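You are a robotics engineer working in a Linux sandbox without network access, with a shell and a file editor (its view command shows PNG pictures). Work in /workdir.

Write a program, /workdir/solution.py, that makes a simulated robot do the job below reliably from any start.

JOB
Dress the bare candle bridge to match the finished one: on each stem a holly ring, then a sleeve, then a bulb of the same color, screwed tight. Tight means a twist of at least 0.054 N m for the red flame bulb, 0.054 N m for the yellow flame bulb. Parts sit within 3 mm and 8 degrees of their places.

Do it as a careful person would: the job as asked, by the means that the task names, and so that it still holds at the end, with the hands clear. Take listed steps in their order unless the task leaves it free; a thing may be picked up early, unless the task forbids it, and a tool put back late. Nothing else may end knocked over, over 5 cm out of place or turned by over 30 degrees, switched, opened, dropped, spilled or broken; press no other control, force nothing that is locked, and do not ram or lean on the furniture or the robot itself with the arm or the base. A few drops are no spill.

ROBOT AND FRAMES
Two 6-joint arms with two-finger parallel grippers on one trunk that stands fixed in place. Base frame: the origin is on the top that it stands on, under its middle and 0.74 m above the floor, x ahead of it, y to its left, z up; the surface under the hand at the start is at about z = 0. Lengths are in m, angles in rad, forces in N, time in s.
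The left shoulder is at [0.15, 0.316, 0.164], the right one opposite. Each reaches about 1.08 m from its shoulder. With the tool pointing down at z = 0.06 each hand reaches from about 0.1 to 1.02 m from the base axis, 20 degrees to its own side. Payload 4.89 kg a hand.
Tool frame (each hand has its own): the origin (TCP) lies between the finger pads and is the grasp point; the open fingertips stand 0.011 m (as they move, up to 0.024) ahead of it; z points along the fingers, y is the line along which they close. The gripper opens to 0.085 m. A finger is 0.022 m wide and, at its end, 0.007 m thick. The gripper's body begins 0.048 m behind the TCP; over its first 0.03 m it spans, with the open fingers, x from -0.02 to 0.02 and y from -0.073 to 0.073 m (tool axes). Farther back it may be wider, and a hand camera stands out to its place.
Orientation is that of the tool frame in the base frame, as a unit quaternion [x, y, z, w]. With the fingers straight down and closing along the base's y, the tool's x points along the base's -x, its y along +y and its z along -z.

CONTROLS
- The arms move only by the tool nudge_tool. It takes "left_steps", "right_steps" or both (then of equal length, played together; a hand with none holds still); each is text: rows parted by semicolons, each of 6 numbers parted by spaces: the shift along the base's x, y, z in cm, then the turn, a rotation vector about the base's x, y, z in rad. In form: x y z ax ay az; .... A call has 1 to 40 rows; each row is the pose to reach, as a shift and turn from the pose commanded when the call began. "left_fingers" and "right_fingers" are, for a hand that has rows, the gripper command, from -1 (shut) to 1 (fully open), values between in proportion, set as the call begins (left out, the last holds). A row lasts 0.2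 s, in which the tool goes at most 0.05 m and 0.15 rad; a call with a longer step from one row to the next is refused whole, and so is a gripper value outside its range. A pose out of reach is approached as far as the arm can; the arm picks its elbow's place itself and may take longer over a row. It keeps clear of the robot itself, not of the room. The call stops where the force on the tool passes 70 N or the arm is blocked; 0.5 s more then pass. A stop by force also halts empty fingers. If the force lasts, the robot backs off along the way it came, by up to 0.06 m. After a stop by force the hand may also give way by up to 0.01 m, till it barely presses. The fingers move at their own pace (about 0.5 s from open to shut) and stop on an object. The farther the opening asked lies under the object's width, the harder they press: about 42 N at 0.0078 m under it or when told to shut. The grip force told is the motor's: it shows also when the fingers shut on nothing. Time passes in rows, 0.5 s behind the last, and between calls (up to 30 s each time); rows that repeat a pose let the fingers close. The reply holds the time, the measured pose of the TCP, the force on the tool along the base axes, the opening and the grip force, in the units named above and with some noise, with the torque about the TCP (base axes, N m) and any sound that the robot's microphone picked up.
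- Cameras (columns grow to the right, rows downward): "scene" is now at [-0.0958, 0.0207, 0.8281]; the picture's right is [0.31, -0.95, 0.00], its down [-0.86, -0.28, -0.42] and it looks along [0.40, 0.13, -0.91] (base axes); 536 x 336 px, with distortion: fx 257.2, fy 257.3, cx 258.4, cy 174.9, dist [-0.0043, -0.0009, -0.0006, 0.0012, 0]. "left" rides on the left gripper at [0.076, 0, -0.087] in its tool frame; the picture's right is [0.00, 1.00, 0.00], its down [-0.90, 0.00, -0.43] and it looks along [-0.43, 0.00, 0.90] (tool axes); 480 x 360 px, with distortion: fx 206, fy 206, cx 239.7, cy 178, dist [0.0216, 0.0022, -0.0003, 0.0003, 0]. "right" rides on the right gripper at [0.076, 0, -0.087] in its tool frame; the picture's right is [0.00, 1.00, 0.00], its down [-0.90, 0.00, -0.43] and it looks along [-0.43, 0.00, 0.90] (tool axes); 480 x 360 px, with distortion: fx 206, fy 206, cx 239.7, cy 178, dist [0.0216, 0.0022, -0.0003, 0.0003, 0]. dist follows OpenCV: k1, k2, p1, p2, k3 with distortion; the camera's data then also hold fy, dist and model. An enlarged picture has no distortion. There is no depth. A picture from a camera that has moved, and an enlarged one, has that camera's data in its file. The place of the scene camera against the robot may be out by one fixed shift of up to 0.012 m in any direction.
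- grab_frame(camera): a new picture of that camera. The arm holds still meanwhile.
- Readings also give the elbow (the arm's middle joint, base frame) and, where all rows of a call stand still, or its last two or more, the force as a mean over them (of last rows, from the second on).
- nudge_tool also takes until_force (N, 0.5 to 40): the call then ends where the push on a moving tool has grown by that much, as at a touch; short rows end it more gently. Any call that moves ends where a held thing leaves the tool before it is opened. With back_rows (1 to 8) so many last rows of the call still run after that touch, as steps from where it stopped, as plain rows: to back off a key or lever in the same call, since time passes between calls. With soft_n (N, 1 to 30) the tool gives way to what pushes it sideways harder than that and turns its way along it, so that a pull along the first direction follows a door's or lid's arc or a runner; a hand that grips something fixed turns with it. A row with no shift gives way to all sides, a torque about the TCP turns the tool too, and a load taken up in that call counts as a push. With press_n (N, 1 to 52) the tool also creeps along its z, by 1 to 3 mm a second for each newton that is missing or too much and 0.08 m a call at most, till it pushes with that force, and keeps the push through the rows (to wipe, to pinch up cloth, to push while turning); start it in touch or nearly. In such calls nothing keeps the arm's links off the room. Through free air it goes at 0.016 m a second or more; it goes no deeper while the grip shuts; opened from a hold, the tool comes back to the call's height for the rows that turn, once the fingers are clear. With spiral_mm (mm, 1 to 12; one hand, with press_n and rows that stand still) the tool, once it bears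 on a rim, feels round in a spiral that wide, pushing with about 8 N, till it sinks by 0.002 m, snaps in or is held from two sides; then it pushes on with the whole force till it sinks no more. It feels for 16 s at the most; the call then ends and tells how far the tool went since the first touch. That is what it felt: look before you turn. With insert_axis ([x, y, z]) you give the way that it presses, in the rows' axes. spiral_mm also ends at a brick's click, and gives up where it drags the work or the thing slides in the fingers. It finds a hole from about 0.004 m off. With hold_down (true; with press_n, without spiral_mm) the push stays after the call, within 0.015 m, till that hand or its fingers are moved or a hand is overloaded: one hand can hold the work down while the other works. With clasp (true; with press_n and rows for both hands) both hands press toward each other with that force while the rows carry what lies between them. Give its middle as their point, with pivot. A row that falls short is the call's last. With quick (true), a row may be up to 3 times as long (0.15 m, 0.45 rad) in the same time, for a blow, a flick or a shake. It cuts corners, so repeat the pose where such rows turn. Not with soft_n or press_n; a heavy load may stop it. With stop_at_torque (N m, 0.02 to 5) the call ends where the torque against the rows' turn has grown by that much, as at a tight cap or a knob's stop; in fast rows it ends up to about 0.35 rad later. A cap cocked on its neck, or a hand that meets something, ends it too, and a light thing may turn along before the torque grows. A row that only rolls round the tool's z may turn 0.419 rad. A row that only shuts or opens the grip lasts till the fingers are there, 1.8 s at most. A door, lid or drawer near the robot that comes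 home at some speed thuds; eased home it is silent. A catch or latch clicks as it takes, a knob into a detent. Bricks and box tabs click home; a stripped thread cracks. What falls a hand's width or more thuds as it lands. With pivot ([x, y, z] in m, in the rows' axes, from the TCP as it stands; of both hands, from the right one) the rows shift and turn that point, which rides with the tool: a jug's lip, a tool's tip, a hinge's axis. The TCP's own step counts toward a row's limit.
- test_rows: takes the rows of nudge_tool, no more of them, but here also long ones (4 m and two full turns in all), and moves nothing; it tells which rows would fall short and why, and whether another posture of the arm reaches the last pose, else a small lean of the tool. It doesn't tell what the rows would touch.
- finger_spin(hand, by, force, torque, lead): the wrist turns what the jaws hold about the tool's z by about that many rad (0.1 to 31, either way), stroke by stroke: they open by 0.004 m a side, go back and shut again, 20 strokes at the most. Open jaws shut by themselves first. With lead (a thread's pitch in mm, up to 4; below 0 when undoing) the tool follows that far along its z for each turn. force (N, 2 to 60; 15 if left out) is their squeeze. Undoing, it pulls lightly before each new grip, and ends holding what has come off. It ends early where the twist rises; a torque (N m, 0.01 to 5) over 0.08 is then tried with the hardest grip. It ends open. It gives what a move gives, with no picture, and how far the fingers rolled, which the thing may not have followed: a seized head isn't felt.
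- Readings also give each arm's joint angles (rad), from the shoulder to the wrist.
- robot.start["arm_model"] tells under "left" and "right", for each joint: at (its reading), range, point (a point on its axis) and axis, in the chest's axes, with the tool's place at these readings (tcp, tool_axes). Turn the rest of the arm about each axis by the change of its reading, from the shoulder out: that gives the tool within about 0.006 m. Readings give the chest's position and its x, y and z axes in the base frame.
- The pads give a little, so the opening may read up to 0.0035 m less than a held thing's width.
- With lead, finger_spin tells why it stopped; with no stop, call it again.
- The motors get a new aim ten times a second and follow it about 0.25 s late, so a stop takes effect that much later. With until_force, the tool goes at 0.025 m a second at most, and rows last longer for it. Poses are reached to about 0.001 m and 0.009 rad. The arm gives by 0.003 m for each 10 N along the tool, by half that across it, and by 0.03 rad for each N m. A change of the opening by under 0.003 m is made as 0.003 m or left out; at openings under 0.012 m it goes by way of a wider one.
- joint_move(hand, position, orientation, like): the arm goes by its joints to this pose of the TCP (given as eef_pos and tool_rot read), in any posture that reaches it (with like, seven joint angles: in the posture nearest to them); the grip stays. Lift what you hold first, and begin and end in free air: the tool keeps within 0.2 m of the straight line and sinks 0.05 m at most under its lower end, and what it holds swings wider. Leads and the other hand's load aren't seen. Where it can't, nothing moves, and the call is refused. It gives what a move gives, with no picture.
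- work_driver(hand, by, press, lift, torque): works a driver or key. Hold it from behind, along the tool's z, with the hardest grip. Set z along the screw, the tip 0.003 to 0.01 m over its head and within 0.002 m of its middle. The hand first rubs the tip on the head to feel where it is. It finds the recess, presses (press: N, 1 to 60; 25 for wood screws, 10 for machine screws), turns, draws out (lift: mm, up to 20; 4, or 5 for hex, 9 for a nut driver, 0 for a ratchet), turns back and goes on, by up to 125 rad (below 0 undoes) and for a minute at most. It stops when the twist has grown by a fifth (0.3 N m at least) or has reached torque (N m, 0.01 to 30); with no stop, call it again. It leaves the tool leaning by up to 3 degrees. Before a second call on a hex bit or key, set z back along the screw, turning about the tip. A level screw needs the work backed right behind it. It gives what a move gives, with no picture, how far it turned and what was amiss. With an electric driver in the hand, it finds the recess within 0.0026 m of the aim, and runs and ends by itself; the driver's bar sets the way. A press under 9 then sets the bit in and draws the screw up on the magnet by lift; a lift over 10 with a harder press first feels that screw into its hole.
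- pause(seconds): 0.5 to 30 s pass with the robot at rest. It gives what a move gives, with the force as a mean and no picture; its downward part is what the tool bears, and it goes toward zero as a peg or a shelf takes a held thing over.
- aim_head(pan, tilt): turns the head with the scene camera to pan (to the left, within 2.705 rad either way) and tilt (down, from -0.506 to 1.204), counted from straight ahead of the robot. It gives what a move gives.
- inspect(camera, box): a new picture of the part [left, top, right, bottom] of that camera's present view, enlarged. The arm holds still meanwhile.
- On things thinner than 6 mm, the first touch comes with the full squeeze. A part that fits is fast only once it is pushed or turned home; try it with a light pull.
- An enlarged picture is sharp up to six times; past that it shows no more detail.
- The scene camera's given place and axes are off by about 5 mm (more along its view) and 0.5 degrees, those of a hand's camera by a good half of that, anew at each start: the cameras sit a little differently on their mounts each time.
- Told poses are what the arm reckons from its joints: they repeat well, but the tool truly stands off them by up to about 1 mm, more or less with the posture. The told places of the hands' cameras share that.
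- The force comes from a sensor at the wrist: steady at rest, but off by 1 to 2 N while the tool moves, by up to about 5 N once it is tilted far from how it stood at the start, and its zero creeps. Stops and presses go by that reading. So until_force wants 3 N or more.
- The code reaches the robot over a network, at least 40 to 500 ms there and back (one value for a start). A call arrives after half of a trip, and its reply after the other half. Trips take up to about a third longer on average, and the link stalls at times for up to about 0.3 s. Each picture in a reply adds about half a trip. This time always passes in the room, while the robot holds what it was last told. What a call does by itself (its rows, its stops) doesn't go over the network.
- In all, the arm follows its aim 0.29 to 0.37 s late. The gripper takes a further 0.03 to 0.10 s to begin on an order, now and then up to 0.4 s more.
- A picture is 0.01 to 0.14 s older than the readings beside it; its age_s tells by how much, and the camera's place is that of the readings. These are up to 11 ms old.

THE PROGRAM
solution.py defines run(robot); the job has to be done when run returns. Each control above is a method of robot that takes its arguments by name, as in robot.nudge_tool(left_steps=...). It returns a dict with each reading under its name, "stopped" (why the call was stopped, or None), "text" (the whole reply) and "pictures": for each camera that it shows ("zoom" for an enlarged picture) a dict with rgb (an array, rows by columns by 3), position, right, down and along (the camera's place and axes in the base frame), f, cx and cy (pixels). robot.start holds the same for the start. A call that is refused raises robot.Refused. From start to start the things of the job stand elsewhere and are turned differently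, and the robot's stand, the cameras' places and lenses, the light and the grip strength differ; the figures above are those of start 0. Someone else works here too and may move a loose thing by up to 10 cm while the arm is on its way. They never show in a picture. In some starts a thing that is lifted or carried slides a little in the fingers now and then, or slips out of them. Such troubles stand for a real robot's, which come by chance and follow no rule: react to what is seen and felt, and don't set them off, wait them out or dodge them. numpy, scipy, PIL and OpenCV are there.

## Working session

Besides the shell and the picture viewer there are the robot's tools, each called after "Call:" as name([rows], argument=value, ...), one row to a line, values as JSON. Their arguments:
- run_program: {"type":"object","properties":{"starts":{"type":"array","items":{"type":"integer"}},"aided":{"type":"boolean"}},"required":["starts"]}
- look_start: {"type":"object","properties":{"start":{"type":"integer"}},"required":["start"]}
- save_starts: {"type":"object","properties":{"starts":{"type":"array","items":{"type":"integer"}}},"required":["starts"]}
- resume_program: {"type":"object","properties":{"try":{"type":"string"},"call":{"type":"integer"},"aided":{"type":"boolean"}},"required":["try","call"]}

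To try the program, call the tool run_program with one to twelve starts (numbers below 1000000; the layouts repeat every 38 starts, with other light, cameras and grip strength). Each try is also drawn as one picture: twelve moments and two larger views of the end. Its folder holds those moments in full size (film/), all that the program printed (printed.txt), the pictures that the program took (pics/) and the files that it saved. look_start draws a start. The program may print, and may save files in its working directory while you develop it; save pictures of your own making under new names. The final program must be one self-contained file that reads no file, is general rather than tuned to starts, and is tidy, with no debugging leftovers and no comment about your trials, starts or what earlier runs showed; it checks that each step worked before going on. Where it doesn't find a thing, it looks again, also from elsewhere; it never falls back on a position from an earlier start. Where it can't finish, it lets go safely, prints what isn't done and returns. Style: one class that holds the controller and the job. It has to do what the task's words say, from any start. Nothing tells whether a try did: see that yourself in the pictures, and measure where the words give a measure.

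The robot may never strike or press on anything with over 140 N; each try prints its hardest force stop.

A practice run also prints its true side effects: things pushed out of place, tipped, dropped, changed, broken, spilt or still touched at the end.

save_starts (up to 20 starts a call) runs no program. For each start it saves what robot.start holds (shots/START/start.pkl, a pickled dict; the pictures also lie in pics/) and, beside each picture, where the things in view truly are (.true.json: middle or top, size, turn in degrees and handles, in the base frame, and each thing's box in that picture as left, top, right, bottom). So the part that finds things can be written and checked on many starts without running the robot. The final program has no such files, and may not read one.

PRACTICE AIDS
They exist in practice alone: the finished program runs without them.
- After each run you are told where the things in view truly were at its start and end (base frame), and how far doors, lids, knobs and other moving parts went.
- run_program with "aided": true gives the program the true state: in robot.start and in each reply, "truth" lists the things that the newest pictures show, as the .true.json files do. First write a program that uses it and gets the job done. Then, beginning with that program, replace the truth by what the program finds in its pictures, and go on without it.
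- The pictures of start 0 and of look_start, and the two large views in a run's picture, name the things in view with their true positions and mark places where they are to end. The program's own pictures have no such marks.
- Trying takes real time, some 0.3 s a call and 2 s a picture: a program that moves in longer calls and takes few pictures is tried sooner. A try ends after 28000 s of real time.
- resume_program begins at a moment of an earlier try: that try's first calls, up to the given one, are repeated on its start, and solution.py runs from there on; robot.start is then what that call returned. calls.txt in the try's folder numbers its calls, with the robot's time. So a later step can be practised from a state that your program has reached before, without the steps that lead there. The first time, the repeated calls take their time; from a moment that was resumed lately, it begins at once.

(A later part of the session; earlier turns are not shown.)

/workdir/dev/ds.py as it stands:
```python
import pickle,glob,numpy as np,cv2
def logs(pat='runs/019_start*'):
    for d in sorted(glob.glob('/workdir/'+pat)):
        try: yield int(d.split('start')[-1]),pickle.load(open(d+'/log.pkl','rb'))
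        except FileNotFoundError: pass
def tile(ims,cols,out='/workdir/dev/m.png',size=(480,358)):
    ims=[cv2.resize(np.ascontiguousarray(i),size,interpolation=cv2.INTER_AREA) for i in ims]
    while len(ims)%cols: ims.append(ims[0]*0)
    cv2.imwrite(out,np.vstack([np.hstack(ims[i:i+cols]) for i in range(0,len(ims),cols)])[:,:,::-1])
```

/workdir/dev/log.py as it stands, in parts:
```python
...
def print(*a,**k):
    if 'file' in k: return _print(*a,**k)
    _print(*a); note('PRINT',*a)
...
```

View /workdir/runs/022_start35/film.png

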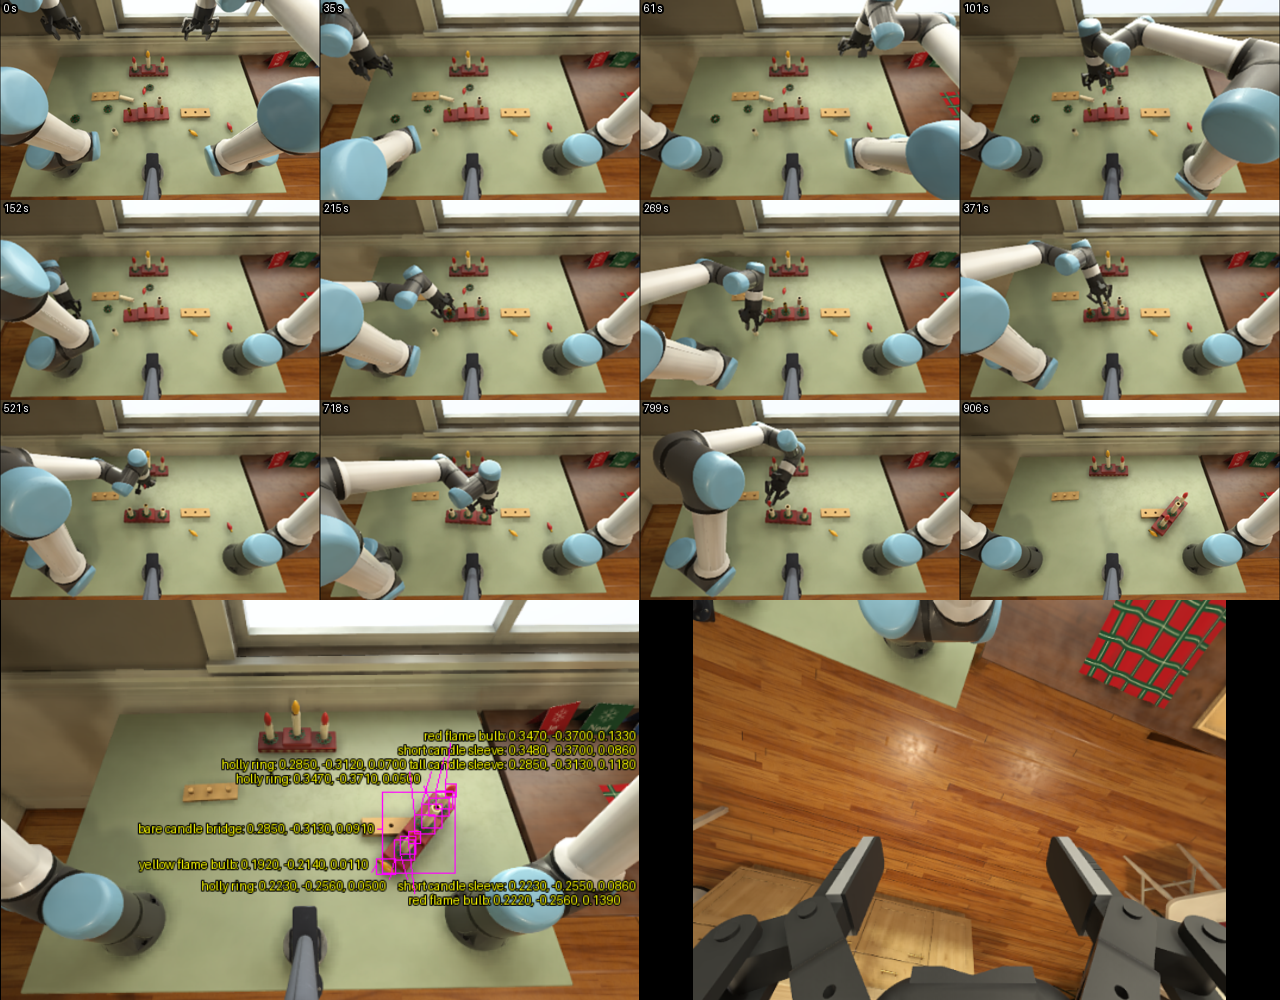

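```bash
cd /workdir && python3 dev/lg.py 022_start35 77 78 79 80 83 84 91 92 97 98 109 110; sed -n 256,290p runs/022_start35/log.txt | cut -c1-200
```

```text
 789.0 #374 stand_in left 2
 789.0 #374 enter left 2
 798.7   fit measure_held bulb pic 126 score 0.84 at [292.2, 106.5, 164.3] dfoot [-0.0, 0.1, -0.2] daxis 1.0 z 1.000
 798.7   fit locate_stem socket pic 127 score 0.75 at [290.7, 107.0, 96.0] dfoot [-0.7, -0.3, 0.0] daxis 0.0 z 1.000
 802.8   #379 enter p [303.5, 98.6, 133.4] F [1.1, -1.5, 1.9] Tz -0.06 gap 0.0218
 804.7   #380 enter p [305.1, 97.9, 127.5] F [0.8, -0.8, 2.8] Tz 0.01 gap 0.0218 stopped in row 6 (left hand): the force on the tool changed by as much as was asked; the commanded pose now lies on the
 807.7   fit measure_held bulb pic 128 score 0.87 at [291.6, 106.6, 164.4] dfoot [-0.0, 0.3, 0.1] daxis 1.5 z 1.000
 807.7   fit locate_stem socket pic 129 score 0.67 at [289.8, 109.9, 96.0] dfoot [-0.9, 2.8, 0.0] daxis 0.0 z 1.000
 811.8   #386 enter p [303.7, 101.1, 133.0] F [0.8, -1.3, 1.7] Tz -0.08 gap 0.0218
 813.5   #387 enter p [304.4, 100.6, 127.7] F [0.7, -1.8, 2.5] Tz -0.07 gap 0.0218 stopped in row 5 (left hand): the force on the tool changed by as much as was asked; the commanded pose now lies on t
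 816.4   fit measure_held bulb pic 130 score 0.79 at [289.9, 109.9, 164.1] dfoot [0.2, 0.3, 0.0] daxis 1.8 z 1.000
 816.4   fit locate_stem socket pic 131 score 0.77 at [288.8, 112.3, 96.0] dfoot [-1.0, 2.4, 0.0] daxis 0.0 z 1.000
 820.5   #393 enter p [301.8, 103.7, 133.3] F [1.0, -1.1, 2.1] Tz -0.06 gap 0.0218
 822.3   #394 enter p [302.8, 103.4, 128.1] F [1.0, -1.3, 2.8] Tz -0.04 gap 0.0218 stopped in row 6 (left hand): the force on the tool changed by as much as was asked; the commanded pose now lies on t
 825.2   fit measure_held bulb pic 132 score 0.80 at [289.5, 112.3, 164.6] dfoot [0.0, 0.3, 0.4] daxis 2.0 z 1.000
 825.2   fit locate_stem socket pic 133 score 0.74 at [287.6, 114.9, 96.0] dfoot [-1.1, 2.6, 0.0] daxis 0.0 z 1.000
 829.3   #400 enter p [301.3, 106.6, 134.1] F [0.5, -1.6, 2.2] Tz -0.12 gap 0.0218
 831.2   #401 enter p [302.0, 106.2, 128.1] F [0.6, -1.4, 2.7] Tz 0.0 gap 0.0218 stopped in row 6 (left hand): the force on the tool changed by as much as was asked; the commanded pose now lies on the
 834.0 PRINT Trying again: the bulb does not go onto its stem.
 834.0 #403 set_down left
 840.8   #404 travel p [289.9, -413.2, 120.5] F [-0.9, 2.8, 0.1] Tz 0.08 gap 0.0226 stops so far: 1, the hardest at 70 N stopped in row 25 (left hand): the force on the tool passed its limit at 70 N (
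 840.8 PRINT Trying again: the left arm was stopped on its way: stopped in row 25 (left hand): the force on the tool passed its limit at 70 N (the readings are from after the stop); the commanded pose
 840.8 #404 survey left
 845.7   #405 travel p [143.3, 130.9, 283.6] F [-1.0, -0.5, -13.4] Tz -0.03 gap 0.0211 stops so far: 1, the hardest at 70 N
 848.2   #407 travel p [343.4, 127.1, 283.1] F [-1.0, 0.3, -13.4] Tz 0.03 gap 0.0211 stops so far: 1, the hardest at 70 N
 850.7   #409 travel p [563.2, 126.1, 289.5] F [-5.4, 0.9, 1.1] Tz -0.06 gap 0.0211 stops so far: 1, the hardest at 70 N
 853.4   #411 travel p [563.3, 376.7, 278.2] F [-0.8, -0.4, -12.8] Tz 0.01 gap 0.0211 stops so far: 1, the hardest at 70 N
 855.9   #413 travel p [342.5, 350.9, 283.8] F [-0.4, 0.7, -13.0] Tz 0.02 gap 0.0211 stops so far: 1, the hardest at 70 N
 860.0   #415 travel p [143.3, -131.3, 283.6] F [-0.4, 0.6, -12.7] Tz 0.03 gap 0.0215 stops so far: 1, the hardest at 70 N
 862.5   #417 travel p [343.5, -100.9, 284.0] F [-1.1, 0.2, -13.1] Tz 0.03 gap 0.0215 stops so far: 1, the hardest at 70 N
 865.1   #419 travel p [563.4, -102.6, 290.7] F [-5.2, -3.1, 2.6] Tz 0.08 gap 0.0215 stops so far: 1, the hardest at 70 N
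 871.6   #421 travel p [371.3, -336.6, 259.1] F [0.1, 1.3, 3.5] Tz 0.06 gap 0.0211 stops so far: 1, the hardest at 70 N
 877.7   #423 travel p [346.6, -352.2, 274.5] F [-0.6, -0.2, 0.0] Tz 0.0 gap 0.0148 heard: thud stops so far: 1, the hardest at 70 N stopped in row 25 (left hand): the held thing left the tool; the co
 877.7 PRINT One view is left out: the bulb has slipped out of the fingers
 877.7 #423 check_stems left
```

View /workdir/dev/m.png

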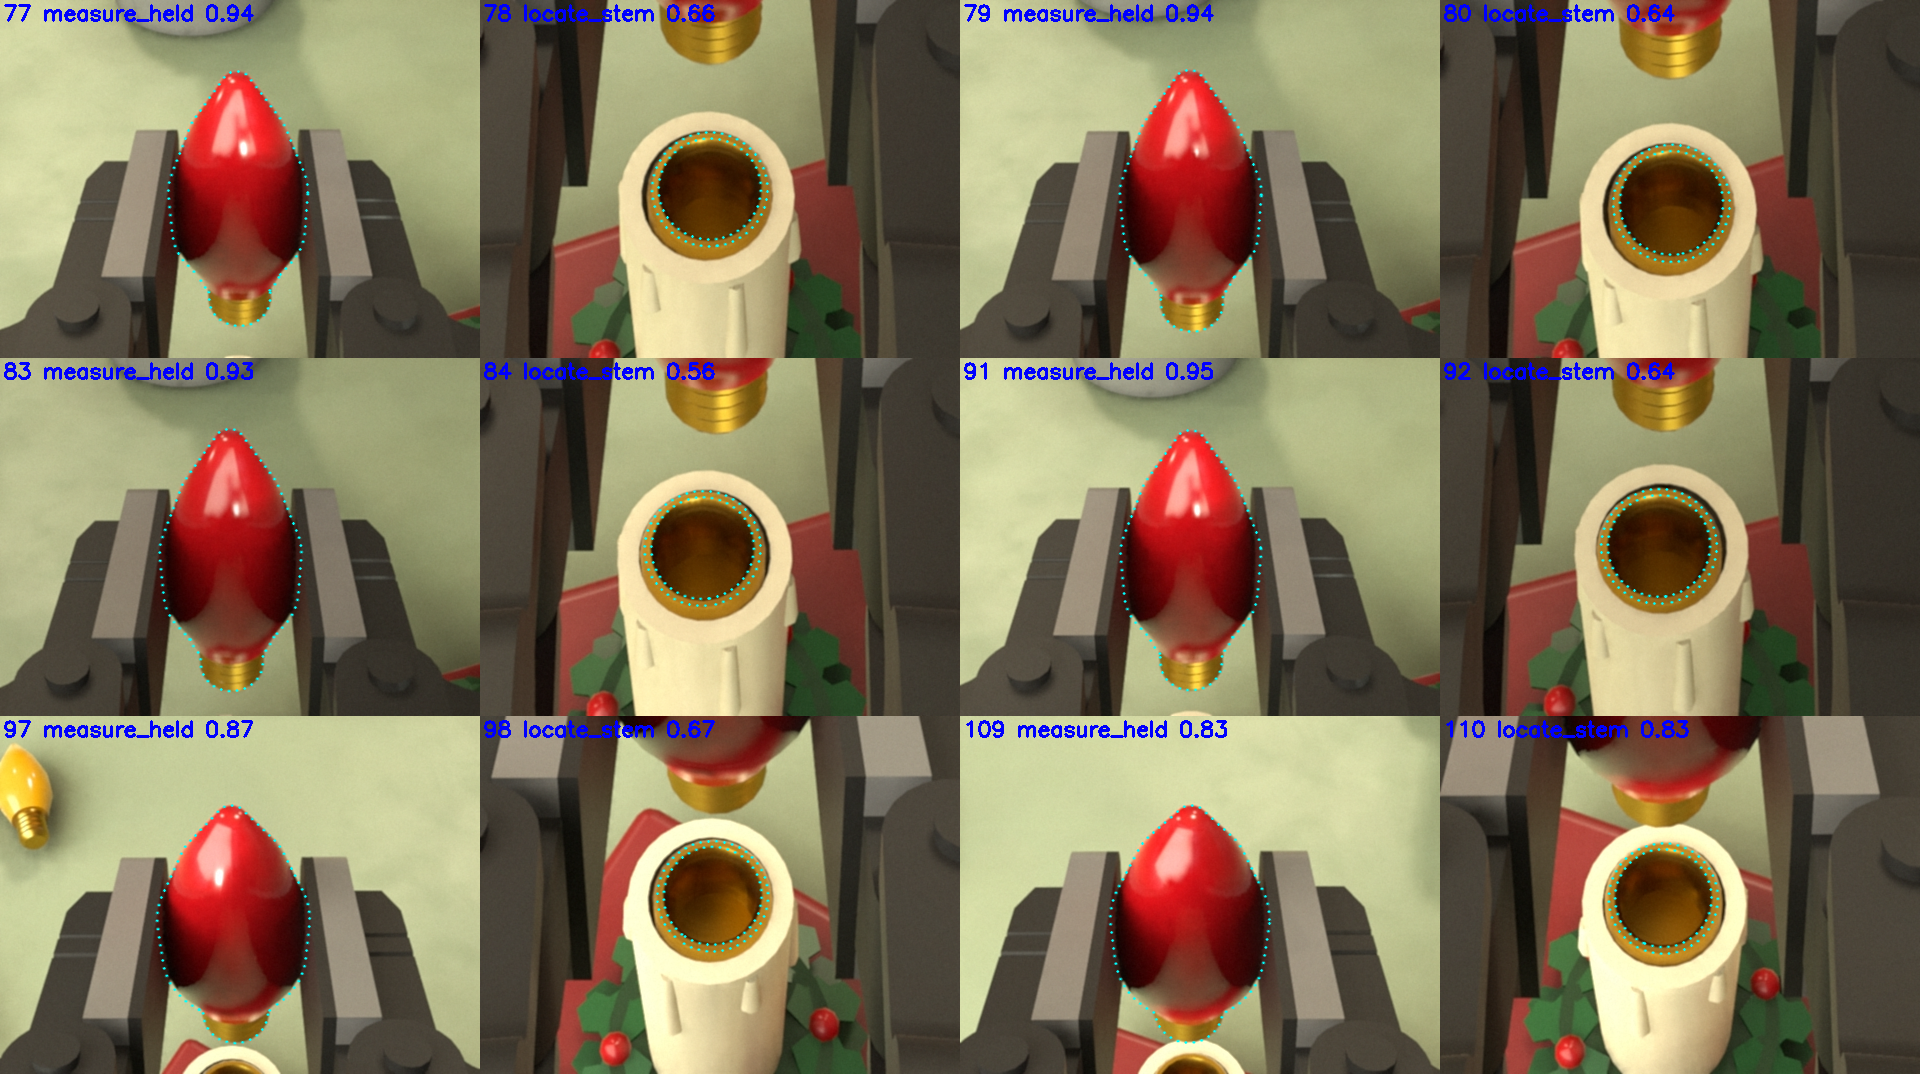

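```bash
cd /workdir && cat > dev/t31.py <<'EOF'
import re,glob,sys,numpy as np,ast
for f in sorted(glob.glob('/workdir/runs/'+sys.argv[1]+'/log.txt')):
    print(f.split('/')[-2]); on=False; ps=[]
    for l in open(f):
        if ' stand_in ' in l: on=True; print('  ',l.strip())
        elif re.search(r'#\d+ (examine|set_down|slip_on|survey)',l): on=False
        if not on: continue
        V=[np.array(ast.literal_eval(x)) for x in re.findall(r'\[[^\]]*\]',l)]
        if 'fit measure_held' in l: h=l.split()[-3]; hs=l.split()[7]; hd=V[1]
        if 'locate_stem' in l: top=V[0]; d=V[1]; pic=l.split()[5]; ps=[]
        if ' enter p' in l:
            ps.append(V)
            if len(ps)==2:
                u=(top-ps[0][0])[:2]; u/=np.linalg.norm(u); w=np.array([-u[1],u[0]])
                print('     pic',pic,'held',hs,hd,'dax',h,'| stem moved along %.1f side %.1f'%(d[:2]@u,d[:2]@w),'| rel %.1f %.1f'%(np.linalg.norm((top-ps[0][0])[:2]),ps[0][0][2]-top[2]),'depth %.1f'%(ps[0][0][2]-3-ps[1][0][2]),'back %.1f'%((ps[1][0]-ps[0][0])[:2]@u),'dF',(ps[1][1]-ps[0][1]).round(1))
        if 'depth' in l or 'fit tighten' in l or 'PRINT' in l or 'rolled' in l: print('    ',l.strip()[:150])
EOF
python3 dev/t31.py '022_start*' | grep -v "^ *[0-9.]* *#.*spin" | cut -c1-170 | awk '/022_start35/{exit} 1'
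```

```text
022_start0
   449.6 #206 stand_in left 0
     pic 78 held 0.81 [0.4 1.  0.3] dax 1.8 | stem moved along 0.6 side -0.1 | rel 16.9 38.3 depth 3.6 back -0.3 dF [0.9 0.5 1.1]
     pic 80 held 0.83 [ 0.2 -0.3 -0.1] dax 1.3 | stem moved along 2.1 side 0.8 | rel 16.0 38.3 depth 3.6 back -0.9 dF [ 0.3 -1.2  0.2]
     pic 82 held 0.83 [-0.  -0.3 -0.1] dax 1.4 | stem moved along 2.6 side 1.0 | rel 16.3 38.0 depth 3.4 back -0.5 dF [ 0.1 -0.8  0.5]
     pic 84 held 0.78 [-0.  -0.3  0.2] dax 1.7 | stem moved along 2.4 side 1.8 | rel 15.8 38.0 depth 3.5 back -1.1 dF [ 1.1 -0.8 -0.8]
     491.3   depth 3.6
     499.7   fit tighten bulb pic 85 score 0.69 at [241.0, 1.5, 118.3] dfoot [1.2, -0.8, -2.2] daxis 0.0 z 1.000
     604.9 PRINT The bulb on stem 1 is tight at 0.14 N m.
   627.2 #260 stand_in left 2
     pic 90 held 0.85 [0.8 1.  0.4] dax 1.5 | stem moved along -5.1 side -2.7 | rel 16.6 38.5 depth 3.7 back -0.5 dF [0. 0. 1.]
     pic 92 held 0.75 [-0.4  0.3  0.7] dax 1.3 | stem moved along 2.1 side -0.9 | rel 16.2 38.7 depth 4.1 back -1.1 dF [-0.2 -0.4  0.3]
     650.2   depth 4.2
     658.4   fit tighten bulb pic 93 score 0.71 at [252.0, 173.0, 118.8] dfoot [1.1, -0.9, -1.7] daxis 0.6 z 1.000
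     765.9 PRINT The bulb on stem 3 is tight at 0.11 N m.
   793.3 #302 stand_in left 1
     pic 98 held 0.81 [ 1.  -0.2 -0.8] dax 1.0 | stem moved along 0.8 side 2.7 | rel 15.6 37.0 depth 3.5 back -0.7 dF [ 0.2 -0.8  0.1]
     806.9   depth 3.6
     814.6   fit tighten bulb pic 99 score 0.73 at [245.0, 88.4, 164.2] dfoot [0.3, -0.8, -2.3] daxis 0.9 z 1.000
     920.8 PRINT The bulb on stem 2 is tight at 0.11 N m.
022_start1
   418.6 #222 stand_in left 0
     pic 82 held 0.81 [-0.  -0.   0.1] dax 0.6 | stem moved along 0.7 side -0.0 | rel 19.0 38.2 depth 4.0 back -0.4 dF [ 0.4  0.4 -0.1]
     430.3   depth 4.3
     438.1   fit tighten bulb pic 83 score 0.75 at [170.6, -69.9, 118.6] dfoot [0.9, -1.0, -1.9] daxis 0.4 z 1.000
     534.8 PRINT The bulb on stem 1 is tight at 0.22 N m.
   561.6 #251 stand_in left 1
     pic 88 held 0.87 [ 0.5 -0.5 -1.3] dax 1.0 | stem moved along 0.7 side -0.2 | rel 14.6 37.7 depth 4.5 back -0.9 dF [-0.2 -0.8  0.9]
     573.5   depth 4.2
     580.9   fit tighten bulb pic 89 score 0.73 at [239.4, -20.2, 164.0] dfoot [0.7, -0.9, -2.5] daxis 0.4 z 1.000
     683.7 PRINT The bulb on stem 2 is tight at 0.12 N m.
   741.3 #298 stand_in left 2
     pic 98 held 0.87 [0.8 0.1 0.2] dax 1.3 | stem moved along 0.3 side -0.1 | rel 15.8 37.4 depth 2.6 back -1.3 dF [ 0.3 -0.2  0.6]
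     pic 100 held 0.83 [-0.1  0.1 -0.2] dax 1.0 | stem moved along 1.6 side -0.5 | rel 16.3 37.8 depth 3.5 back -0.6 dF [3.3 0.2 0.6]
     pic 102 held 0.81 [-0.1  0.1 -0.1] dax 1.3 | stem moved along 2.1 side -1.1 | rel 15.8 37.7 depth 3.1 back -0.8 dF [3.  1.  0.6]
     pic 104 held 0.84 [ 0.   0.  -0.3] dax 1.6 | stem moved along 2.3 side -1.2 | rel 15.4 38.0 depth 3.3 back -1.5 dF [2.6 0.5 0.3]
     782.5 PRINT Trying again: the bulb does not go onto its stem.
   782.5 #327 stand_in left 2
     785.4 PRINT Trying again: the bulb could not be made out in the fingers.
   821.2 #345 stand_in left 2
     829.1 PRINT Trying again: the stem is no longer where it was.
   858.2 #366 stand_in left 2
     pic 122 held 0.88 [-0.2  0.   0.2] dax 1.0 | stem moved along 2.8 side 0.2 | rel 17.9 38.9 depth 0.2 back -0.5 dF [ 0.1 -1.   0.1]
     pic 124 held 0.84 [ 0.   0.  -0.1] dax 1.3 | stem moved along -0.1 side 0.0 | rel 17.9 38.4 depth 3.4 back -1.2 dF [-0.5  0.   1.1]
     879.9   depth 3.7
     887.8   fit tighten bulb pic 125 score 0.75 at [325.3, 46.2, 118.7] dfoot [0.6, -1.7, -1.8] daxis 0.3 z 1.000
     991.0 PRINT The bulb on stem 3 is tight at 0.23 N m.
022_start15
   419.4 #193 stand_in left 0
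     pic 74 held 0.87 [ 0.7 -0.7  0.1] dax 1.7 | stem moved along 0.6 side -0.8 | rel 16.4 37.8 depth 3.2 back -0.7 dF [-0.3 -0.3  0.3]
     pic 76 held 0.87 [ 0.3  0.6 -0.3] dax 1.6 | stem moved along 2.7 side -2.0 | rel 15.8 38.6 depth 3.4 back -0.6 dF [ 0.8 -3.   0.3]
     pic 78 held 0.89 [-0.2  0.4  0.3] dax 1.6 | stem moved along 3.4 side -1.9 | rel 14.9 38.4 depth 3.3 back -1.3 dF [-0.1 -0.9  0.3]
     pic 80 held 0.81 [ 0.1  0.2 -0.1] dax 1.7 | stem moved along 2.4 side -2.1 | rel 14.7 38.0 depth 2.6 back -1.5 dF [0.3 0.5 0.9]
     464.6 PRINT Trying again: the bulb does not go onto its stem.
   464.6 #222 stand_in left 0
     467.4 PRINT Trying again: the bulb has slipped out of the fingers.
   661.0 #277 stand_in right 2
     pic 99 held 0.87 [ 0.7 -0.1  0.9] dax 2.3 | stem moved along 1.7 side -0.3 | rel 14.7 33.4 depth 3.9 back -0.8 dF [ 0.2 -2.9  1.8]
     pic 101 held 0.88 [-0.2 -0.4 -0.5] dax 1.5 | stem moved along 2.1 side 1.4 | rel 14.8 32.7 depth -0.4 back -0.5 dF [ 0.1 -1.2  0.2]
     pic 103 held 0.88 [ 0.2  0.  -0.5] dax 1.3 | stem moved along -0.2 side 0.2 | rel 14.3 32.9 depth 0.5 back -0.5 dF [ 0.2 -0.1 -0.4]
     pic 105 held 0.91 [-0.  -0.2 -0.8] dax 2.1 | stem moved along 0.1 side -0.2 | rel 14.3 32.6 depth -0.3 back -0.2 dF [ 0.  -0.2 -0.1]
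     704.4 PRINT Trying again: the bulb does not go onto its stem.
   704.4 #306 stand_in right 2
     pic 107 held 0.87 [-0.1 -0.   0.1] dax 1.8 | stem moved along -0.0 side -0.2 | rel 14.1 31.1 depth -1.5 back -0.5 dF [ 0.6 -0.8  0.4]
     pic 109 held 0.92 [-0.   0.2 -0. ] dax 2.0 | stem moved along 0.6 side 0.2 | rel 14.2 31.7 depth 3.4 back -0.8 dF [ 0.1 -2.9 -3.7]
     pic 111 held 0.89 [ 0.1  0.1 -0.3] dax 2.3 | stem moved along 0.3 side 0.5 | rel 13.3 31.1 depth -1.2 back -0.2 dF [ 0.8 -0.9  0.6]
     pic 113 held 0.84 [ 0.   0.2 -0.1] dax 2.3 | stem moved along 0.2 side -0.1 | rel 13.1 31.7 depth -0.5 back -0.6 dF [ 0.2 -0.8 -0.4]
     744.9 PRINT Trying again: the bulb does not go onto its stem.
   780.2 #351 stand_in right 2
     pic 119 held 0.91 [0.5 0.3 1.1] dax 2.1 | stem moved along -0.1 side 0.0 | rel 15.2 32.3 depth 2.8 back -0.3 dF [-0.2 -2.  -0.3]
     pic 121 held 0.88 [ 0.  -0.  -0.3] dax 1.0 | stem moved along 0.2 side 0.3 | rel 15.1 32.6 depth 0.4 back 1.1 dF [ 0.4 -0.2 -0.3]
     pic 123 held 0.87 [ 0.1 -0.  -0.9] dax 1.8 | stem moved along 0.2 side 0.1 | rel 14.4 31.4 depth -0.4 back -0.0 dF [-0.3  0.1 -0.2]
     pic 125 held 0.87 [-0.2  0.1 -0.6] dax 2.3 | stem moved along 0.3 side -0.1 | rel 15.1 31.4 depth 3.8 back -1.0 dF [0.3 0.4 1. ]
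     821.0   depth 3.9
     830.8   fit tighten bulb pic 126 score 0.57 at [287.9, -60.6, 119.8] dfoot [-0.2, -0.7, -0.7] daxis 0.7 z 1.000
     933.9 PRINT The bulb on stem 3 is tight at 0.11 N m.
   952.6 #405 stand_in right 1
     pic 131 held 0.88 [ 0.1  0.  -0.1] dax 0.6 | stem moved along -1.2 side -1.4 | rel 14.1 36.1 depth 0.7 back -0.1 dF [ 0.4 -0.5 -0.8]
     pic 133 held 0.85 [0.1 0.  0.2] dax 1.2 | stem moved along 1.3 side 0.6 | rel 14.4 36.2 depth 2.5 back -0.6 dF [ 2.1  4.2 -1.2]
     pic 135 held 0.83 [-0.  -0.   0.1] dax 1.4 | stem moved along 1.1 side 0.5 | rel 14.0 36.4 depth 2.2 back -1.2 dF [ 1.  -0.4  1.7]
     pic 137 held 0.79 [0.1 0.1 0. ] dax 1.6 | stem moved along 0.7 side 1.0 | rel 13.4 36.8 depth 2.9 back -1.3 dF [ 1.1 -2.8 -3. ]
     996.5 PRINT Trying again: the bulb does not go onto its stem.
   996.5 #434 stand_in right 1
     pic 139 held 0.77 [-0.3  0.  -0.3] dax 1.8 | stem moved along 1.0 side 0.9 | rel 13.8 37.1 depth 3.3 back -0.8 dF [1.4 3.7 0.5]
     1008.2 PRINT Trying again: the stem is no longer where it was.
   1106.9 #481 stand_in right 1
     pic 157 held 0.83 [ 1.2  0.5 -0.2] dax 1.6 | stem moved along 0.5 side -0.5 | rel 15.3 38.7 depth 4.0 back -0.9 dF [-0.1 -0.5  0.7]
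     pic 159 held 0.73 [-0.3  0.1  0.4] dax 1.1 | stem moved along 1.9 side 1.0 | rel 15.7 38.0 depth 3.1 back -1.2 dF [1.2 0.4 0.5]
     pic 161 held 0.83 [-0.3  0.1 -0. ] dax 1.4 | stem moved along 0.7 side 2.7 | rel 15.8 38.1 depth 3.5 back -0.6 dF [ 0.1 -0.4  0.3]
     1138.1   depth 3.9
     1146.9   fit tighten bulb pic 162 score 0.72 at [289.5, 21.8, 165.0] dfoot [0.2, -0.3, -1.5] daxis 0.6 z 1.000
     1242.6 PRINT The bulb on stem 2 is tight at 0.13 N m.
022_start2
   460.3 #196 stand_in right 0
     pic 74 held 0.91 [ 0.7  0.6 -0. ] dax 1.5 | stem moved along 0.6 side 0.2 | rel 15.6 37.9 depth -0.6 back -0.2 dF [-0.6 -0.5  0.3]
     pic 76 held 0.87 [-0.1  0.   0.1] dax 1.0 | stem moved along -0.1 side 0.2 | rel 16.4 38.1 depth 3.9 back -0.5 dF [-0.4 -0.5  0.7]
     484.0   depth 3.6
     493.8   fit tighten bulb pic 77 score 0.65 at [342.8, -147.5, 118.4] dfoot [0.4, 0.6, -2.1] daxis 0.1 z 1.000
     596.0 PRINT The bulb on stem 1 is tight at 0.11 N m.
   621.7 #232 stand_in right 1
     pic 82 held 0.85 [ 0.9  0.4 -0.3] dax 1.1 | stem moved along -0.5 side 0.5 | rel 15.5 37.7 depth 4.4 back -0.8 dF [-0.1 -0.7  0.5]
     635.2   depth 4.5
     643.8   fit tighten bulb pic 83 score 0.69 at [258.5, -136.8, 163.7] dfoot [0.2, -0.2, -2.8] daxis 0.1 z 1.000
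     752.9 PRINT The bulb on stem 2 is tight at 0.10 N m.
022_start22
   404.9 #196 stand_in right 0
     pic 74 held 0.74 [0.8 0.4 0.2] dax 1.3 | stem moved along -0.2 side -2.2 | rel 14.6 33.0 depth -0.8 back -0.2 dF [ 0.3  0.2 -0.3]
     pic 76 held 0.69 [-0.2  0.   0.2] dax 1.1 | stem moved along -0.0 side -0.3 | rel 14.8 32.6 depth 0.3 back 0.0 dF [ 0.3 -0.1  1. ]
     pic 78 held 0.72 [ 0.  -0.  -0.6] dax 1.6 | stem moved along 0.2 side -0.1 | rel 14.5 32.2 depth 0.1 back -0.8 dF [ 0.2 -0.3  1. ]
     pic 80 held 0.73 [0. 0. 0.] dax 1.6 | stem moved along 0.1 side 0.1 | rel 14.0 32.2 depth -0.1 back -0.6 dF [ 0.5 -0.8  1.5]
     447.3 PRINT Trying again: the bulb does not go onto its stem.
   447.3 #226 stand_in right 0
     pic 82 held 0.73 [ 0.  0. -0.] dax 1.8 | stem moved along -0.1 side -0.3 | rel 13.9 31.8 depth -0.8 back -0.6 dF [-0.9 -0.2  1.2]
     pic 84 held 0.71 [ 0.   0.  -0.3] dax 2.0 | stem moved along -0.0 side 0.1 | rel 14.5 31.9 depth -0.4 back -0.3 dF [ 0.1 -1.2  0.6]
     pic 86 held 0.68 [-0.  0. -0.] dax 2.1 | stem moved along 0.1 side 0.0 | rel 14.7 31.6 depth 0.3 back 0.1 dF [-0.2  0.6  0. ]
     pic 88 held 0.69 [ 0.1 -0.2 -0.8] dax 2.4 | stem moved along 0.4 side -0.0 | rel 14.5 32.0 depth 0.3 back 0.2 dF [0.7 0.2 0.3]
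     482.3 PRINT Trying again: the bulb does not go onto its stem.
   515.8 #271 stand_in right 0
     pic 94 held 0.69 [ 1.3 -0.3  0.2] dax 1.2 | stem moved along 0.6 side -0.5 | rel 16.0 30.6 depth -0.1 back -0.7 dF [-1.1 -2.8  0.3]
     pic 96 held 0.75 [-0.8  0.   0.4] dax 1.1 | stem moved along 0.0 side -0.1 | rel 16.0 30.9 depth 0.3 back -0.0 dF [-2.1 -1.1  1.1]
     pic 98 held 0.72 [ 0.5 -0.  -0.5] dax 1.4 | stem moved along -0.2 side -0.0 | rel 15.6 30.5 depth -1.3 back 0.2 dF [-0.8 -0.8  0.4]
     pic 100 held 0.73 [-0.4  0.1  0.5] dax 1.9 | stem moved along 0.2 side 0.0 | rel 15.3 31.7 depth 0.6 back -0.5 dF [ 0.4 -1.6 -1.2]
     554.7 PRINT Trying again: the bulb does not go onto its stem.
   554.7 #300 stand_in right 0
     pic 102 held 0.78 [-0.2  0.  -0.4] dax 2.0 | stem moved along -0.1 side 0.0 | rel 15.6 31.3 depth 3.7 back -1.0 dF [ 0.1 -0.1  0.3]
     563.3   depth 3.8
     572.8   fit tighten bulb pic 103 score 0.78 at [417.8, -283.7, 118.7] dfoot [0.7, -0.9, -1.8] daxis 0.1 z 1.000
     674.6 PRINT The bulb on stem 1 is tight at 0.10 N m.
   707.2 #335 stand_in left 2
     pic 108 held 0.77 [-0.5 -0.5 -0.2] dax 0.6 | stem moved along -2.3 side 2.8 | rel 15.2 38.0 depth 2.6 back -1.2 dF [-0.5 -1.   1. ]
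     pic 110 held 0.76 [-0.4 -0.3  0.4] dax 1.3 | stem moved along 2.2 side 2.2 | rel 15.4 39.8 depth 4.4 back -0.4 dF [ 0.4 -0.3  0.3]
     726.7   depth 3.7
     736.0   fit tighten bulb pic 111 score 0.68 at [432.4, -110.1, 119.0] dfoot [-0.7, -1.1, -1.5] daxis 0.1 z 1.000
     836.7 PRINT The bulb on stem 3 is tight at 0.15 N m.
   895.1 #390 stand_in left 1
     pic 120 held 0.77 [ 0.9 -0.6  0. ] dax 0.7 | stem moved along 1.1 side 0.4 | rel 15.7 34.1 depth 5.3 back -0.3 dF [-1.  -0.5  0.2]
     906.6   depth 5.8
     916.5   fit tighten bulb pic 121 score 0.73 at [423.8, -194.2, 163.1] dfoot [-1.7, 0.7, -3.4] daxis 1.5 z 1.000
     1041.3 PRINT The bulb on stem 2 is tight at 0.12 N m.
022_start23
   467.0 #209 stand_in left 0
     pic 78 held 0.88 [ 0.6 -0.8 -0.2] dax 1.0 | stem moved along 0.6 side 0.1 | rel 16.3 38.2 depth 3.5 back -0.6 dF [ 0.8 -0.1  1.6]
     pic 80 held 0.82 [-0.1 -0.4 -0.1] dax 1.3 | stem moved along 2.3 side 1.6 | rel 16.5 37.6 depth 2.8 back -0.8 dF [3.6 0.4 1.3]
     pic 82 held 0.85 [-0.2 -0.4  0.3] dax 1.5 | stem moved along 2.9 side 1.7 | rel 16.1 37.9 depth 3.1 back -0.8 dF [-0.6  0.   1.6]
     500.0   depth 3.5
     509.0   fit tighten bulb pic 83 score 0.65 at [229.7, -58.1, 117.6] dfoot [1.6, -0.9, -2.9] daxis 0.1 z 1.000
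     614.9 PRINT The bulb on stem 1 is tight at 0.12 N m.
   653.0 #258 stand_in right 1
     pic 88 held 0.85 [ 0.7  0.3 -0.3] dax 1.1 | stem moved along -2.5 side -1.7 | rel 16.4 39.4 depth 5.5 back -0.7 dF [ 2.   0.6 -0.8]
     667.4   depth 4.8
     676.4   fit tighten bulb pic 89 score 0.69 at [228.1, 27.5, 164.9] dfoot [0.0, -0.1, -1.6] daxis 0.5 z 1.000
     786.4 PRINT The bulb on stem 2 is tight at 0.13 N m.
   827.6 #295 stand_in left 2
     pic 94 held 0.91 [ 0.5  0.4 -0.7] dax 0.8 | stem moved along -1.0 side 0.5 | rel 15.0 38.1 depth 4.1 back -1.3 dF [ 0.6 -0.1  0.2]
     842.1   depth 3.7
     850.9   fit tighten bulb pic 95 score 0.69 at [227.5, 112.1, 118.6] dfoot [1.4, -0.5, -1.9] daxis 0.4 z 1.000
     959.0 PRINT The bulb on stem 3 is tight at 0.12 N m.
022_start3
   398.7 #200 stand_in left 1
     pic 78 held 0.79 [ 0.6 -0.2  0.3] dax 1.0 | stem moved along 1.3 side 0.3 | rel 16.9 37.7 depth 4.0 back -0.4 dF [-0.3 -0.6  0.4]
     412.3   depth 3.8
     420.8   fit tighten bulb pic 79 score 0.77 at [369.3, -96.1, 163.9] dfoot [-0.3, -1.4, -2.5] daxis 0.8 z 1.000
     522.3 PRINT The bulb on stem 2 is tight at 0.12 N m.
   582.2 #246 stand_in left 2
     pic 88 held 0.67 [-0.1  0.   0.1] dax 0.6 | stem moved along 1.8 side 0.0 | rel 19.3 34.5 depth 5.2 back 0.7 dF [-0.3  0.2 -0.1]
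     594.4   depth 5.4
     603.1   fit tighten bulb pic 89 score 0.74 at [401.3, -16.8, 118.6] dfoot [1.0, 0.6, -1.9] daxis 0.5 z 1.000
     708.1 PRINT The bulb on stem 3 is tight at 0.08 N m.
   741.6 #279 stand_in right 0
     pic 94 held 0.84 [-0.  0.  0.] dax 0.6 | stem moved along 1.9 side 0.5 | rel 17.5 39.9 depth 3.0 back 0.3 dF [ 1.3 -0.7 -5.1]
     755.4   depth 3.6
     764.3   fit tighten bulb pic 95 score 0.73 at [337.2, -174.9, 118.9] dfoot [0.7, -0.7, -1.6] daxis 0.3 z 1.000
     868.2 PRINT The bulb on stem 1 is tight at 0.11 N m.
```

```bash
cd /workdir && head -c 900 shots/3/pics/000_scene.true.json; echo; grep -n "PRINT\|pick\|examine" runs/022_start2/log.txt | tail -32 | cut -c1-220; tail -22 runs/022_start2/calls.txt | cut -c1-300
```

```text
{"time_s": 0.0, "things": [{"name": "bare candle bridge", "centre": [0.369, -0.096, 0.071], "size": [0.25, 0.072, 0.142], "yaw": 68.0, "tilt": 0, "foot_top_z": [0.0, 0.142], "box": [251, 133, 325, 179]}, {"name": "holly ring", "centre": [0.229, -0.034, 0.006], "size": [0.05, 0.05, 0.012], "yaw": 8.0, "tilt": 0, "foot_top_z": [0.0, 0.012], "box": [261, 187, 277, 202]}, {"name": "short candle sleeve", "centre": [0.097, -0.118, 0.03], "size": [0.024, 0.024, 0.06], "yaw": -88.0, "tilt": 0, "foot_top_z": [0.0, 0.06], "box": [291, 227, 303, 239]}, {"name": "holly ring", "centre": [0.128, 0.233, 0.006], "size": [0.05, 0.05, 0.012], "yaw": -45.0, "tilt": 0, "foot_top_z": [0.0, 0.012], "box": [175, 214, 192, 231]}, {"name": "tall candle sleeve", "centre": [0.237, 0.131, 0.043], "size": [0.024, 0.024, 0.085], "yaw": 18.0, "tilt": 0, "foot_top_z": [0.0, 0.085], "box": [213, 177, 224, 195]}, {"name"
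157: 600.8   fit examine bulb pic 79 score 0.91 at [405.7, -266.2, 11.2] dfoot [0.0, 0.4, 0.4] daxis 0.6 z -0.007
158: 600.8 #225 pick right ('bulb', 'yellow', 0.057, [405.7, -266.2, 11.0], [0.56, 0.83, -0.01])
159: 611.0   fit pick bulb pic 80 score 0.95 at [405.4, -266.2, 11.0] dfoot [-0.3, -0.0, 0.2] daxis 0.5 z -0.016
160: 614.2   #228 pick p [409.5, -260.5, 39.5] F [0.4, 0.5, 3.4] Tz -0.03 gap 0.0313
161: 616.2   #229 pick p [409.6, -260.3, 27.0] F [0.3, 0.6, 3.4] Tz -0.03 gap 0.0313
187: 752.9 PRINT The bulb on stem 2 is tight at 0.10 N m.
188: 752.9 #256 examine right ('bulb', 'red', 0.057, [242.7, -266.5, 11.0], [0.28, -0.96, 0.0])
189: 756.3   fit examine bulb pic 85 score 0.85 at [241.5, -266.3, 11.7] dfoot [-0.3, 0.0, 0.5] daxis 0.5 z 0.007
193: 767.6 PRINT Trying again: a pose was out of reach.
194: 767.6 #263 examine right ('bulb', 'red', 0.057, [241.5, -266.3, 11.0], [0.29, -0.96, 0.01])
195: 771.5   fit examine bulb pic 87 score 0.85 at [241.5, -266.3, 11.9] dfoot [0.1, 0.0, 0.7] daxis 0.5 z 0.010
199: 782.3 PRINT Trying again: a pose was out of reach.
200: 782.3 #270 examine right ('bulb', 'red', 0.057, [241.5, -266.3, 11.0], [0.28, -0.96, 0.01])
201: 786.1   fit examine bulb pic 89 score 0.79 at [244.5, -265.3, 12.0] dfoot [-0.0, 1.2, 0.9] daxis 1.2 z 0.006
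205: 797.2 PRINT Trying again: a pose was out of reach.
206: 797.2 #277 examine right ('bulb', 'red', 0.057, [244.5, -265.3, 11.0], [0.26, -0.96, 0.01])
207: 801.3   fit examine bulb pic 91 score 0.85 at [241.5, -265.8, 11.7] dfoot [-0.2, 0.3, 0.5] daxis 0.3 z 0.006
211: 812.4 PRINT Trying again: a pose was out of reach.
212: 812.4 #284 examine right ('bulb', 'red', 0.057, [241.4, -265.8, 11.0], [0.27, -0.96, 0.01])
213: 816.4   fit examine bulb pic 93 score 0.76 at [245.1, -264.8, 11.6] dfoot [0.2, 1.2, 0.6] daxis 1.4 z 0.004
217: 827.7 PRINT Trying again: a pose was out of reach.
218: 827.7 #291 examine right ('bulb', 'red', 0.057, [245.1, -264.8, 11.0], [0.26, -0.97, 0.0])
219: 831.7   fit examine bulb pic 95 score 0.75 at [246.6, -264.2, 11.6] dfoot [0.2, 0.9, 0.5] daxis 1.1 z 0.005
223: 842.9 PRINT Trying again: a pose was out of reach.
224: 842.9 #298 examine right ('bulb', 'red', 0.057, [246.6, -264.2, 11.0], [0.22, -0.97, 0.01])
225: 846.8   fit examine bulb pic 97 score 0.84 at [241.0, -265.1, 11.8] dfoot [0.2, 0.2, 0.6] daxis 0.6 z 0.009
229: 857.5 PRINT Trying again: a pose was out of reach.
230: 857.5 #305 examine right ('bulb', 'red', 0.057, [241.0, -265.1, 11.0], [0.23, -0.97, 0.01])
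231: 861.4   fit examine bulb pic 99 score 0.84 at [245.9, -263.9, 12.2] dfoot [0.2, 0.2, 1.1] daxis 0.6 z 0.005
235: 872.6 PRINT Trying again: a pose was out of reach.
236: 879.6 PRINT Not done: the bulb on stem 3.
237: 879.6 PRINT Not done: screwing tight the bulb on stem 3.
292 831.7 s nudge_tool
293 832.0 s inspect
294 832.9 s inspect
295 836.8 s nudge_tool
296 838.6 s nudge_tool
297 840.9 s nudge_tool
298 842.9 s nudge_tool
299 846.8 s nudge_tool
300 847.0 s inspect
301 848.0 s inspect
302 851.8 s nudge_tool
303 853.6 s nudge_tool
304 855.9 s nudge_tool
305 857.5 s nudge_tool
306 861.4 s nudge_tool
307 861.8 s inspect
308 862.6 s inspect
309 866.5 s nudge_tool
310 868.4 s nudge_tool
311 870.6 s nudge_tool
312 872.6 s nudge_tool
313 879.6 s nudge_tool
```

```bash
cd /workdir && grep -B22 "sleeve does not" runs/022_start1/log.txt | cut -c1-200; echo; grep -B14 "ring is no longer\|did not get hold" runs/022_start0/log.txt | cut -c1-200; echo;  grep -B6 -A4 "ring is no longer" runs/022_start3/log.txt | cut -c1-200
```

```text
 335.9   #168 pick p [309.8, 344.9, 90.8] F [1.0, 0.4, 1.2] Tz 0.08 gap 0.0329
 337.5   #169 pick p [310.7, 344.9, 79.0] F [1.1, 0.1, 1.0] Tz 0.04 gap 0.0329
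 339.2   #170 set_fingers p [310.8, 344.8, 79.2] F [0.9, 0.5, 1.1] Tz 0.07 gap 0.0233
 342.2 #172 slip_on left 1
 342.2 #172 enter left 1
 346.6   fit measure_held sleeve pic 67 score 0.72 at [275.9, 2.1, 203.8] dfoot [-3.6, 0.3, -2.9] daxis 2.9 z 0.999
 346.6   fit measure_held sleeve pic 67 score 0.72 at [275.9, 2.1, 203.8] dfoot [0.1, 0.2, 0.1] daxis 0.6 z 0.999
 346.6   fit locate_stem socket pic 68 score 0.61 at [239.8, -20.1, 142.0] dfoot [0.6, -1.0, 0.0] daxis 0.0 z 1.000
 350.6   #177 enter p [242.3, -18.7, 224.1] F [1.4, 0.8, 1.4] Tz 0.02 gap 0.0233
 351.9   #178 enter p [242.4, -18.6, 221.9] F [0.8, 0.5, 1.9] Tz 0.06 gap 0.0233 stopped in row 4 (left hand): the force on the tool changed by as much as was asked; the commanded pose now lies on the
 354.7   fit measure_held sleeve pic 69 score 0.70 at [274.2, -0.2, 204.4] dfoot [-0.1, 0.0, -0.1] daxis 1.0 z 1.000
 354.7   fit locate_stem socket pic 70 score 0.62 at [239.9, -20.4, 142.0] dfoot [0.0, -0.3, 0.0] daxis 0.0 z 1.000
 358.6   #184 enter p [242.7, -18.9, 224.2] F [1.2, 0.6, 1.2] Tz 0.03 gap 0.0233
 359.9   #185 enter p [242.2, -19.0, 222.1] F [1.0, 0.5, 1.6] Tz 0.03 gap 0.0233 stopped in row 4 (left hand): the force on the tool changed by as much as was asked; the commanded pose now lies on the
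 362.6   fit measure_held sleeve pic 71 score 0.71 at [274.0, -0.4, 204.3] dfoot [0.1, 0.3, 0.0] daxis 1.3 z 1.000
 362.6   fit locate_stem socket pic 72 score 0.62 at [239.8, -20.5, 142.0] dfoot [-0.1, -0.1, 0.0] daxis 0.0 z 1.000
 366.5   #191 enter p [242.2, -19.1, 224.1] F [0.8, 0.9, 1.2] Tz 0.08 gap 0.0233
 368.0   #192 enter p [242.5, -19.3, 222.1] F [1.1, 0.8, 2.1] Tz 0.06 gap 0.0233 stopped in row 5 (left hand): the force on the tool changed by as much as was asked; the commanded pose now lies on the
 370.7   fit measure_held sleeve pic 73 score 0.69 at [273.8, 0.1, 204.7] dfoot [-0.0, -0.0, -0.0] daxis 1.5 z 1.000
 370.7   fit locate_stem socket pic 74 score 0.64 at [239.9, -20.5, 142.0] dfoot [0.1, -0.0, 0.0] daxis 0.0 z 1.000
 374.7   #198 enter p [242.5, -18.6, 223.9] F [0.8, 0.3, 1.0] Tz 0.03 gap 0.0233
 376.1   #199 enter p [243.0, -18.7, 222.2] F [0.9, 0.7, 2.1] Tz 0.03 gap 0.0233 stopped in row 4 (left hand): the force on the tool changed by as much as was asked; the commanded pose now lies on the
 378.8 PRINT Trying again: the sleeve does not go onto its stem.

 174.3   #73 enter p [252.5, -1.5, 109.3] F [0.2, -2.7, -0.8] Tz -0.09 gap 0.049
 174.3   depth 10.8
 177.8   #74 slip_on p [251.7, -2.2, 55.9] F [0.2, -1.4, -0.5] Tz -0.02 gap 0.049
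 180.0   #75 slip_on p [252.2, -1.9, 47.9] F [0.1, -2.2, 0.7] Tz -0.05 gap 0.0483 stopped in row 7 (left hand): the force on the tool changed by as much as was asked; the commanded pose now lies on th
 181.9   #76 set_fingers p [252.2, -1.9, 47.9] F [-0.1, -2.1, 0.0] Tz -0.07 gap 0.0588
 183.8   fit slip_on ring pic 39 score 1.00 at [248.2, 5.8, 30.5] dfoot [0.3, -0.1, 0.5] daxis 0.5 z 1.000
 183.8 #78 examine left ('ring', None, 0.012, [82.7, 77.2, 6.0], [0.0, 0.01, 1.0])
 188.4   fit examine ring pic 41 score 0.99 at [83.3, 76.2, 6.2] dfoot [-0.0, 0.1, 0.2] daxis 0.6 z 1.000
 188.4 #81 pick left ('ring', None, 0.012, [83.3, 76.2, 6.0], [0.01, -0.0, 1.0])
 195.2   fit pick ring pic 42 score 1.00 at [83.1, 76.4, 5.9] dfoot [-0.2, 0.2, -0.1] daxis 0.5 z 1.000
 198.2   #84 pick p [88.5, 76.7, 36.7] F [0.0, -0.1, 0.4] Tz 0.02 gap 0.0588
 200.1   #85 pick p [88.1, 77.8, 24.0] F [0.2, -0.1, 0.2] Tz 0.03 gap 0.0588
 202.1   #86 set_fingers p [88.8, 77.7, 24.5] F [-0.1, -0.4, 0.8] Tz -0.01 gap 0.0435
 204.0   #87 set_fingers p [88.8, 77.7, 24.5] F [-0.4, -0.4, 0.3] Tz 0.01 gap 0.0588
 207.2 PRINT Trying again: the fingers did not get hold of the ring.
--
 226.6   #96 pick p [404.4, 104.3, 24.4] F [-0.9, -1.3, -1.0] Tz 0.01 gap 0.0588
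 228.5   #97 set_fingers p [404.4, 104.2, 24.6] F [-0.6, -0.5, 1.6] Tz 0.0 gap 0.0493
 231.8 #99 slip_on left 2
 231.8 #99 enter left 2
 239.5   fit measure_held ring pic 46 score 0.80 at [277.5, 214.7, 127.7] dfoot [-0.4, 0.2, 0.2] daxis 1.9 z 0.999
 239.5   fit locate_stem socket pic 47 score 0.94 at [254.6, 175.4, 96.0] dfoot [-0.1, -0.4, 0.0] daxis 0.0 z 1.000
 244.3   #104 enter p [258.1, 181.2, 123.9] F [0.7, 1.0, 0.8] Tz 0.03 gap 0.0493
 247.2   #105 enter p [258.0, 181.0, 109.5] F [0.4, 1.3, 0.7] Tz 0.06 gap 0.0493
 247.2   depth 11.2
 250.8   #106 slip_on p [257.2, 180.5, 56.4] F [0.2, 1.6, 0.2] Tz 0.08 gap 0.0493
 252.9   #107 slip_on p [257.6, 180.2, 49.1] F [0.4, 0.6, 1.0] Tz 0.03 gap 0.049 stopped in row 7 (left hand): the force on the tool changed by as much as was asked; the commanded pose now lies on the
 254.8   #108 set_fingers p [257.5, 180.1, 49.1] F [0.2, 1.0, 0.9] Tz 0.05 gap 0.0592
 256.7   fit slip_on ring pic 48 score 0.99 at [254.5, 174.7, 30.5] dfoot [-0.1, -0.6, 0.5] daxis 0.8 z 1.000
 256.7 #110 examine left ('ring', None, 0.012, [83.3, 76.2, 6.0], [0.01, -0.0, 1.0])
 261.1 PRINT Trying again: the ring is no longer where it was.

 209.8   #97 set_fingers p [403.5, -12.3, 48.5] F [0.6, -0.2, 0.7] Tz -0.06 gap 0.06
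 211.6   fit slip_on ring pic 45 score 1.00 at [400.7, -17.7, 30.6] dfoot [0.2, -0.2, 0.6] daxis 1.0 z 1.000
 211.6 #99 examine left ('ring', None, 0.012, [228.6, -33.6, 6.0], [0.01, -0.0, 1.0])
 215.8   fit examine ring pic 47 score 1.00 at [229.4, -34.6, 6.3] dfoot [-0.3, 0.9, 0.3] daxis 0.6 z 1.000
 215.8 #102 pick left ('ring', None, 0.012, [229.4, -34.6, 6.0], [0.01, -0.0, 1.0])
 220.8   fit pick ring pic 48 score 0.00 at [229.4, -34.6, 6.0] dfoot [0.0, 0.0, 0.0] daxis 0.0 z 1.000
 220.8 PRINT Trying again: the ring is no longer where it was.
 220.8 #104 examine left ('ring', None, 0.012, [229.4, -34.6, 6.0], [0.01, -0.0, 1.0])
 224.8 PRINT Trying again: the ring is no longer where it was.
 224.8 #106 examine left ('ring', None, 0.012, [164.0, -86.2, 6.0], [-0.0, 0.0, 1.0])
 228.5   fit examine ring pic 51 score 1.00 at [163.3, -85.1, 6.4] dfoot [0.0, 0.8, 0.4] daxis 0.7 z 1.000
 228.5 #109 pick left ('ring', None, 0.012, [163.3, -85.1, 6.0], [0.01, -0.01, 1.0])
 233.2   fit pick ring pic 52 score 1.00 at [162.5, -84.6, 6.1] dfoot [-0.8, 0.5, 0.1] daxis 0.1 z 1.000
```

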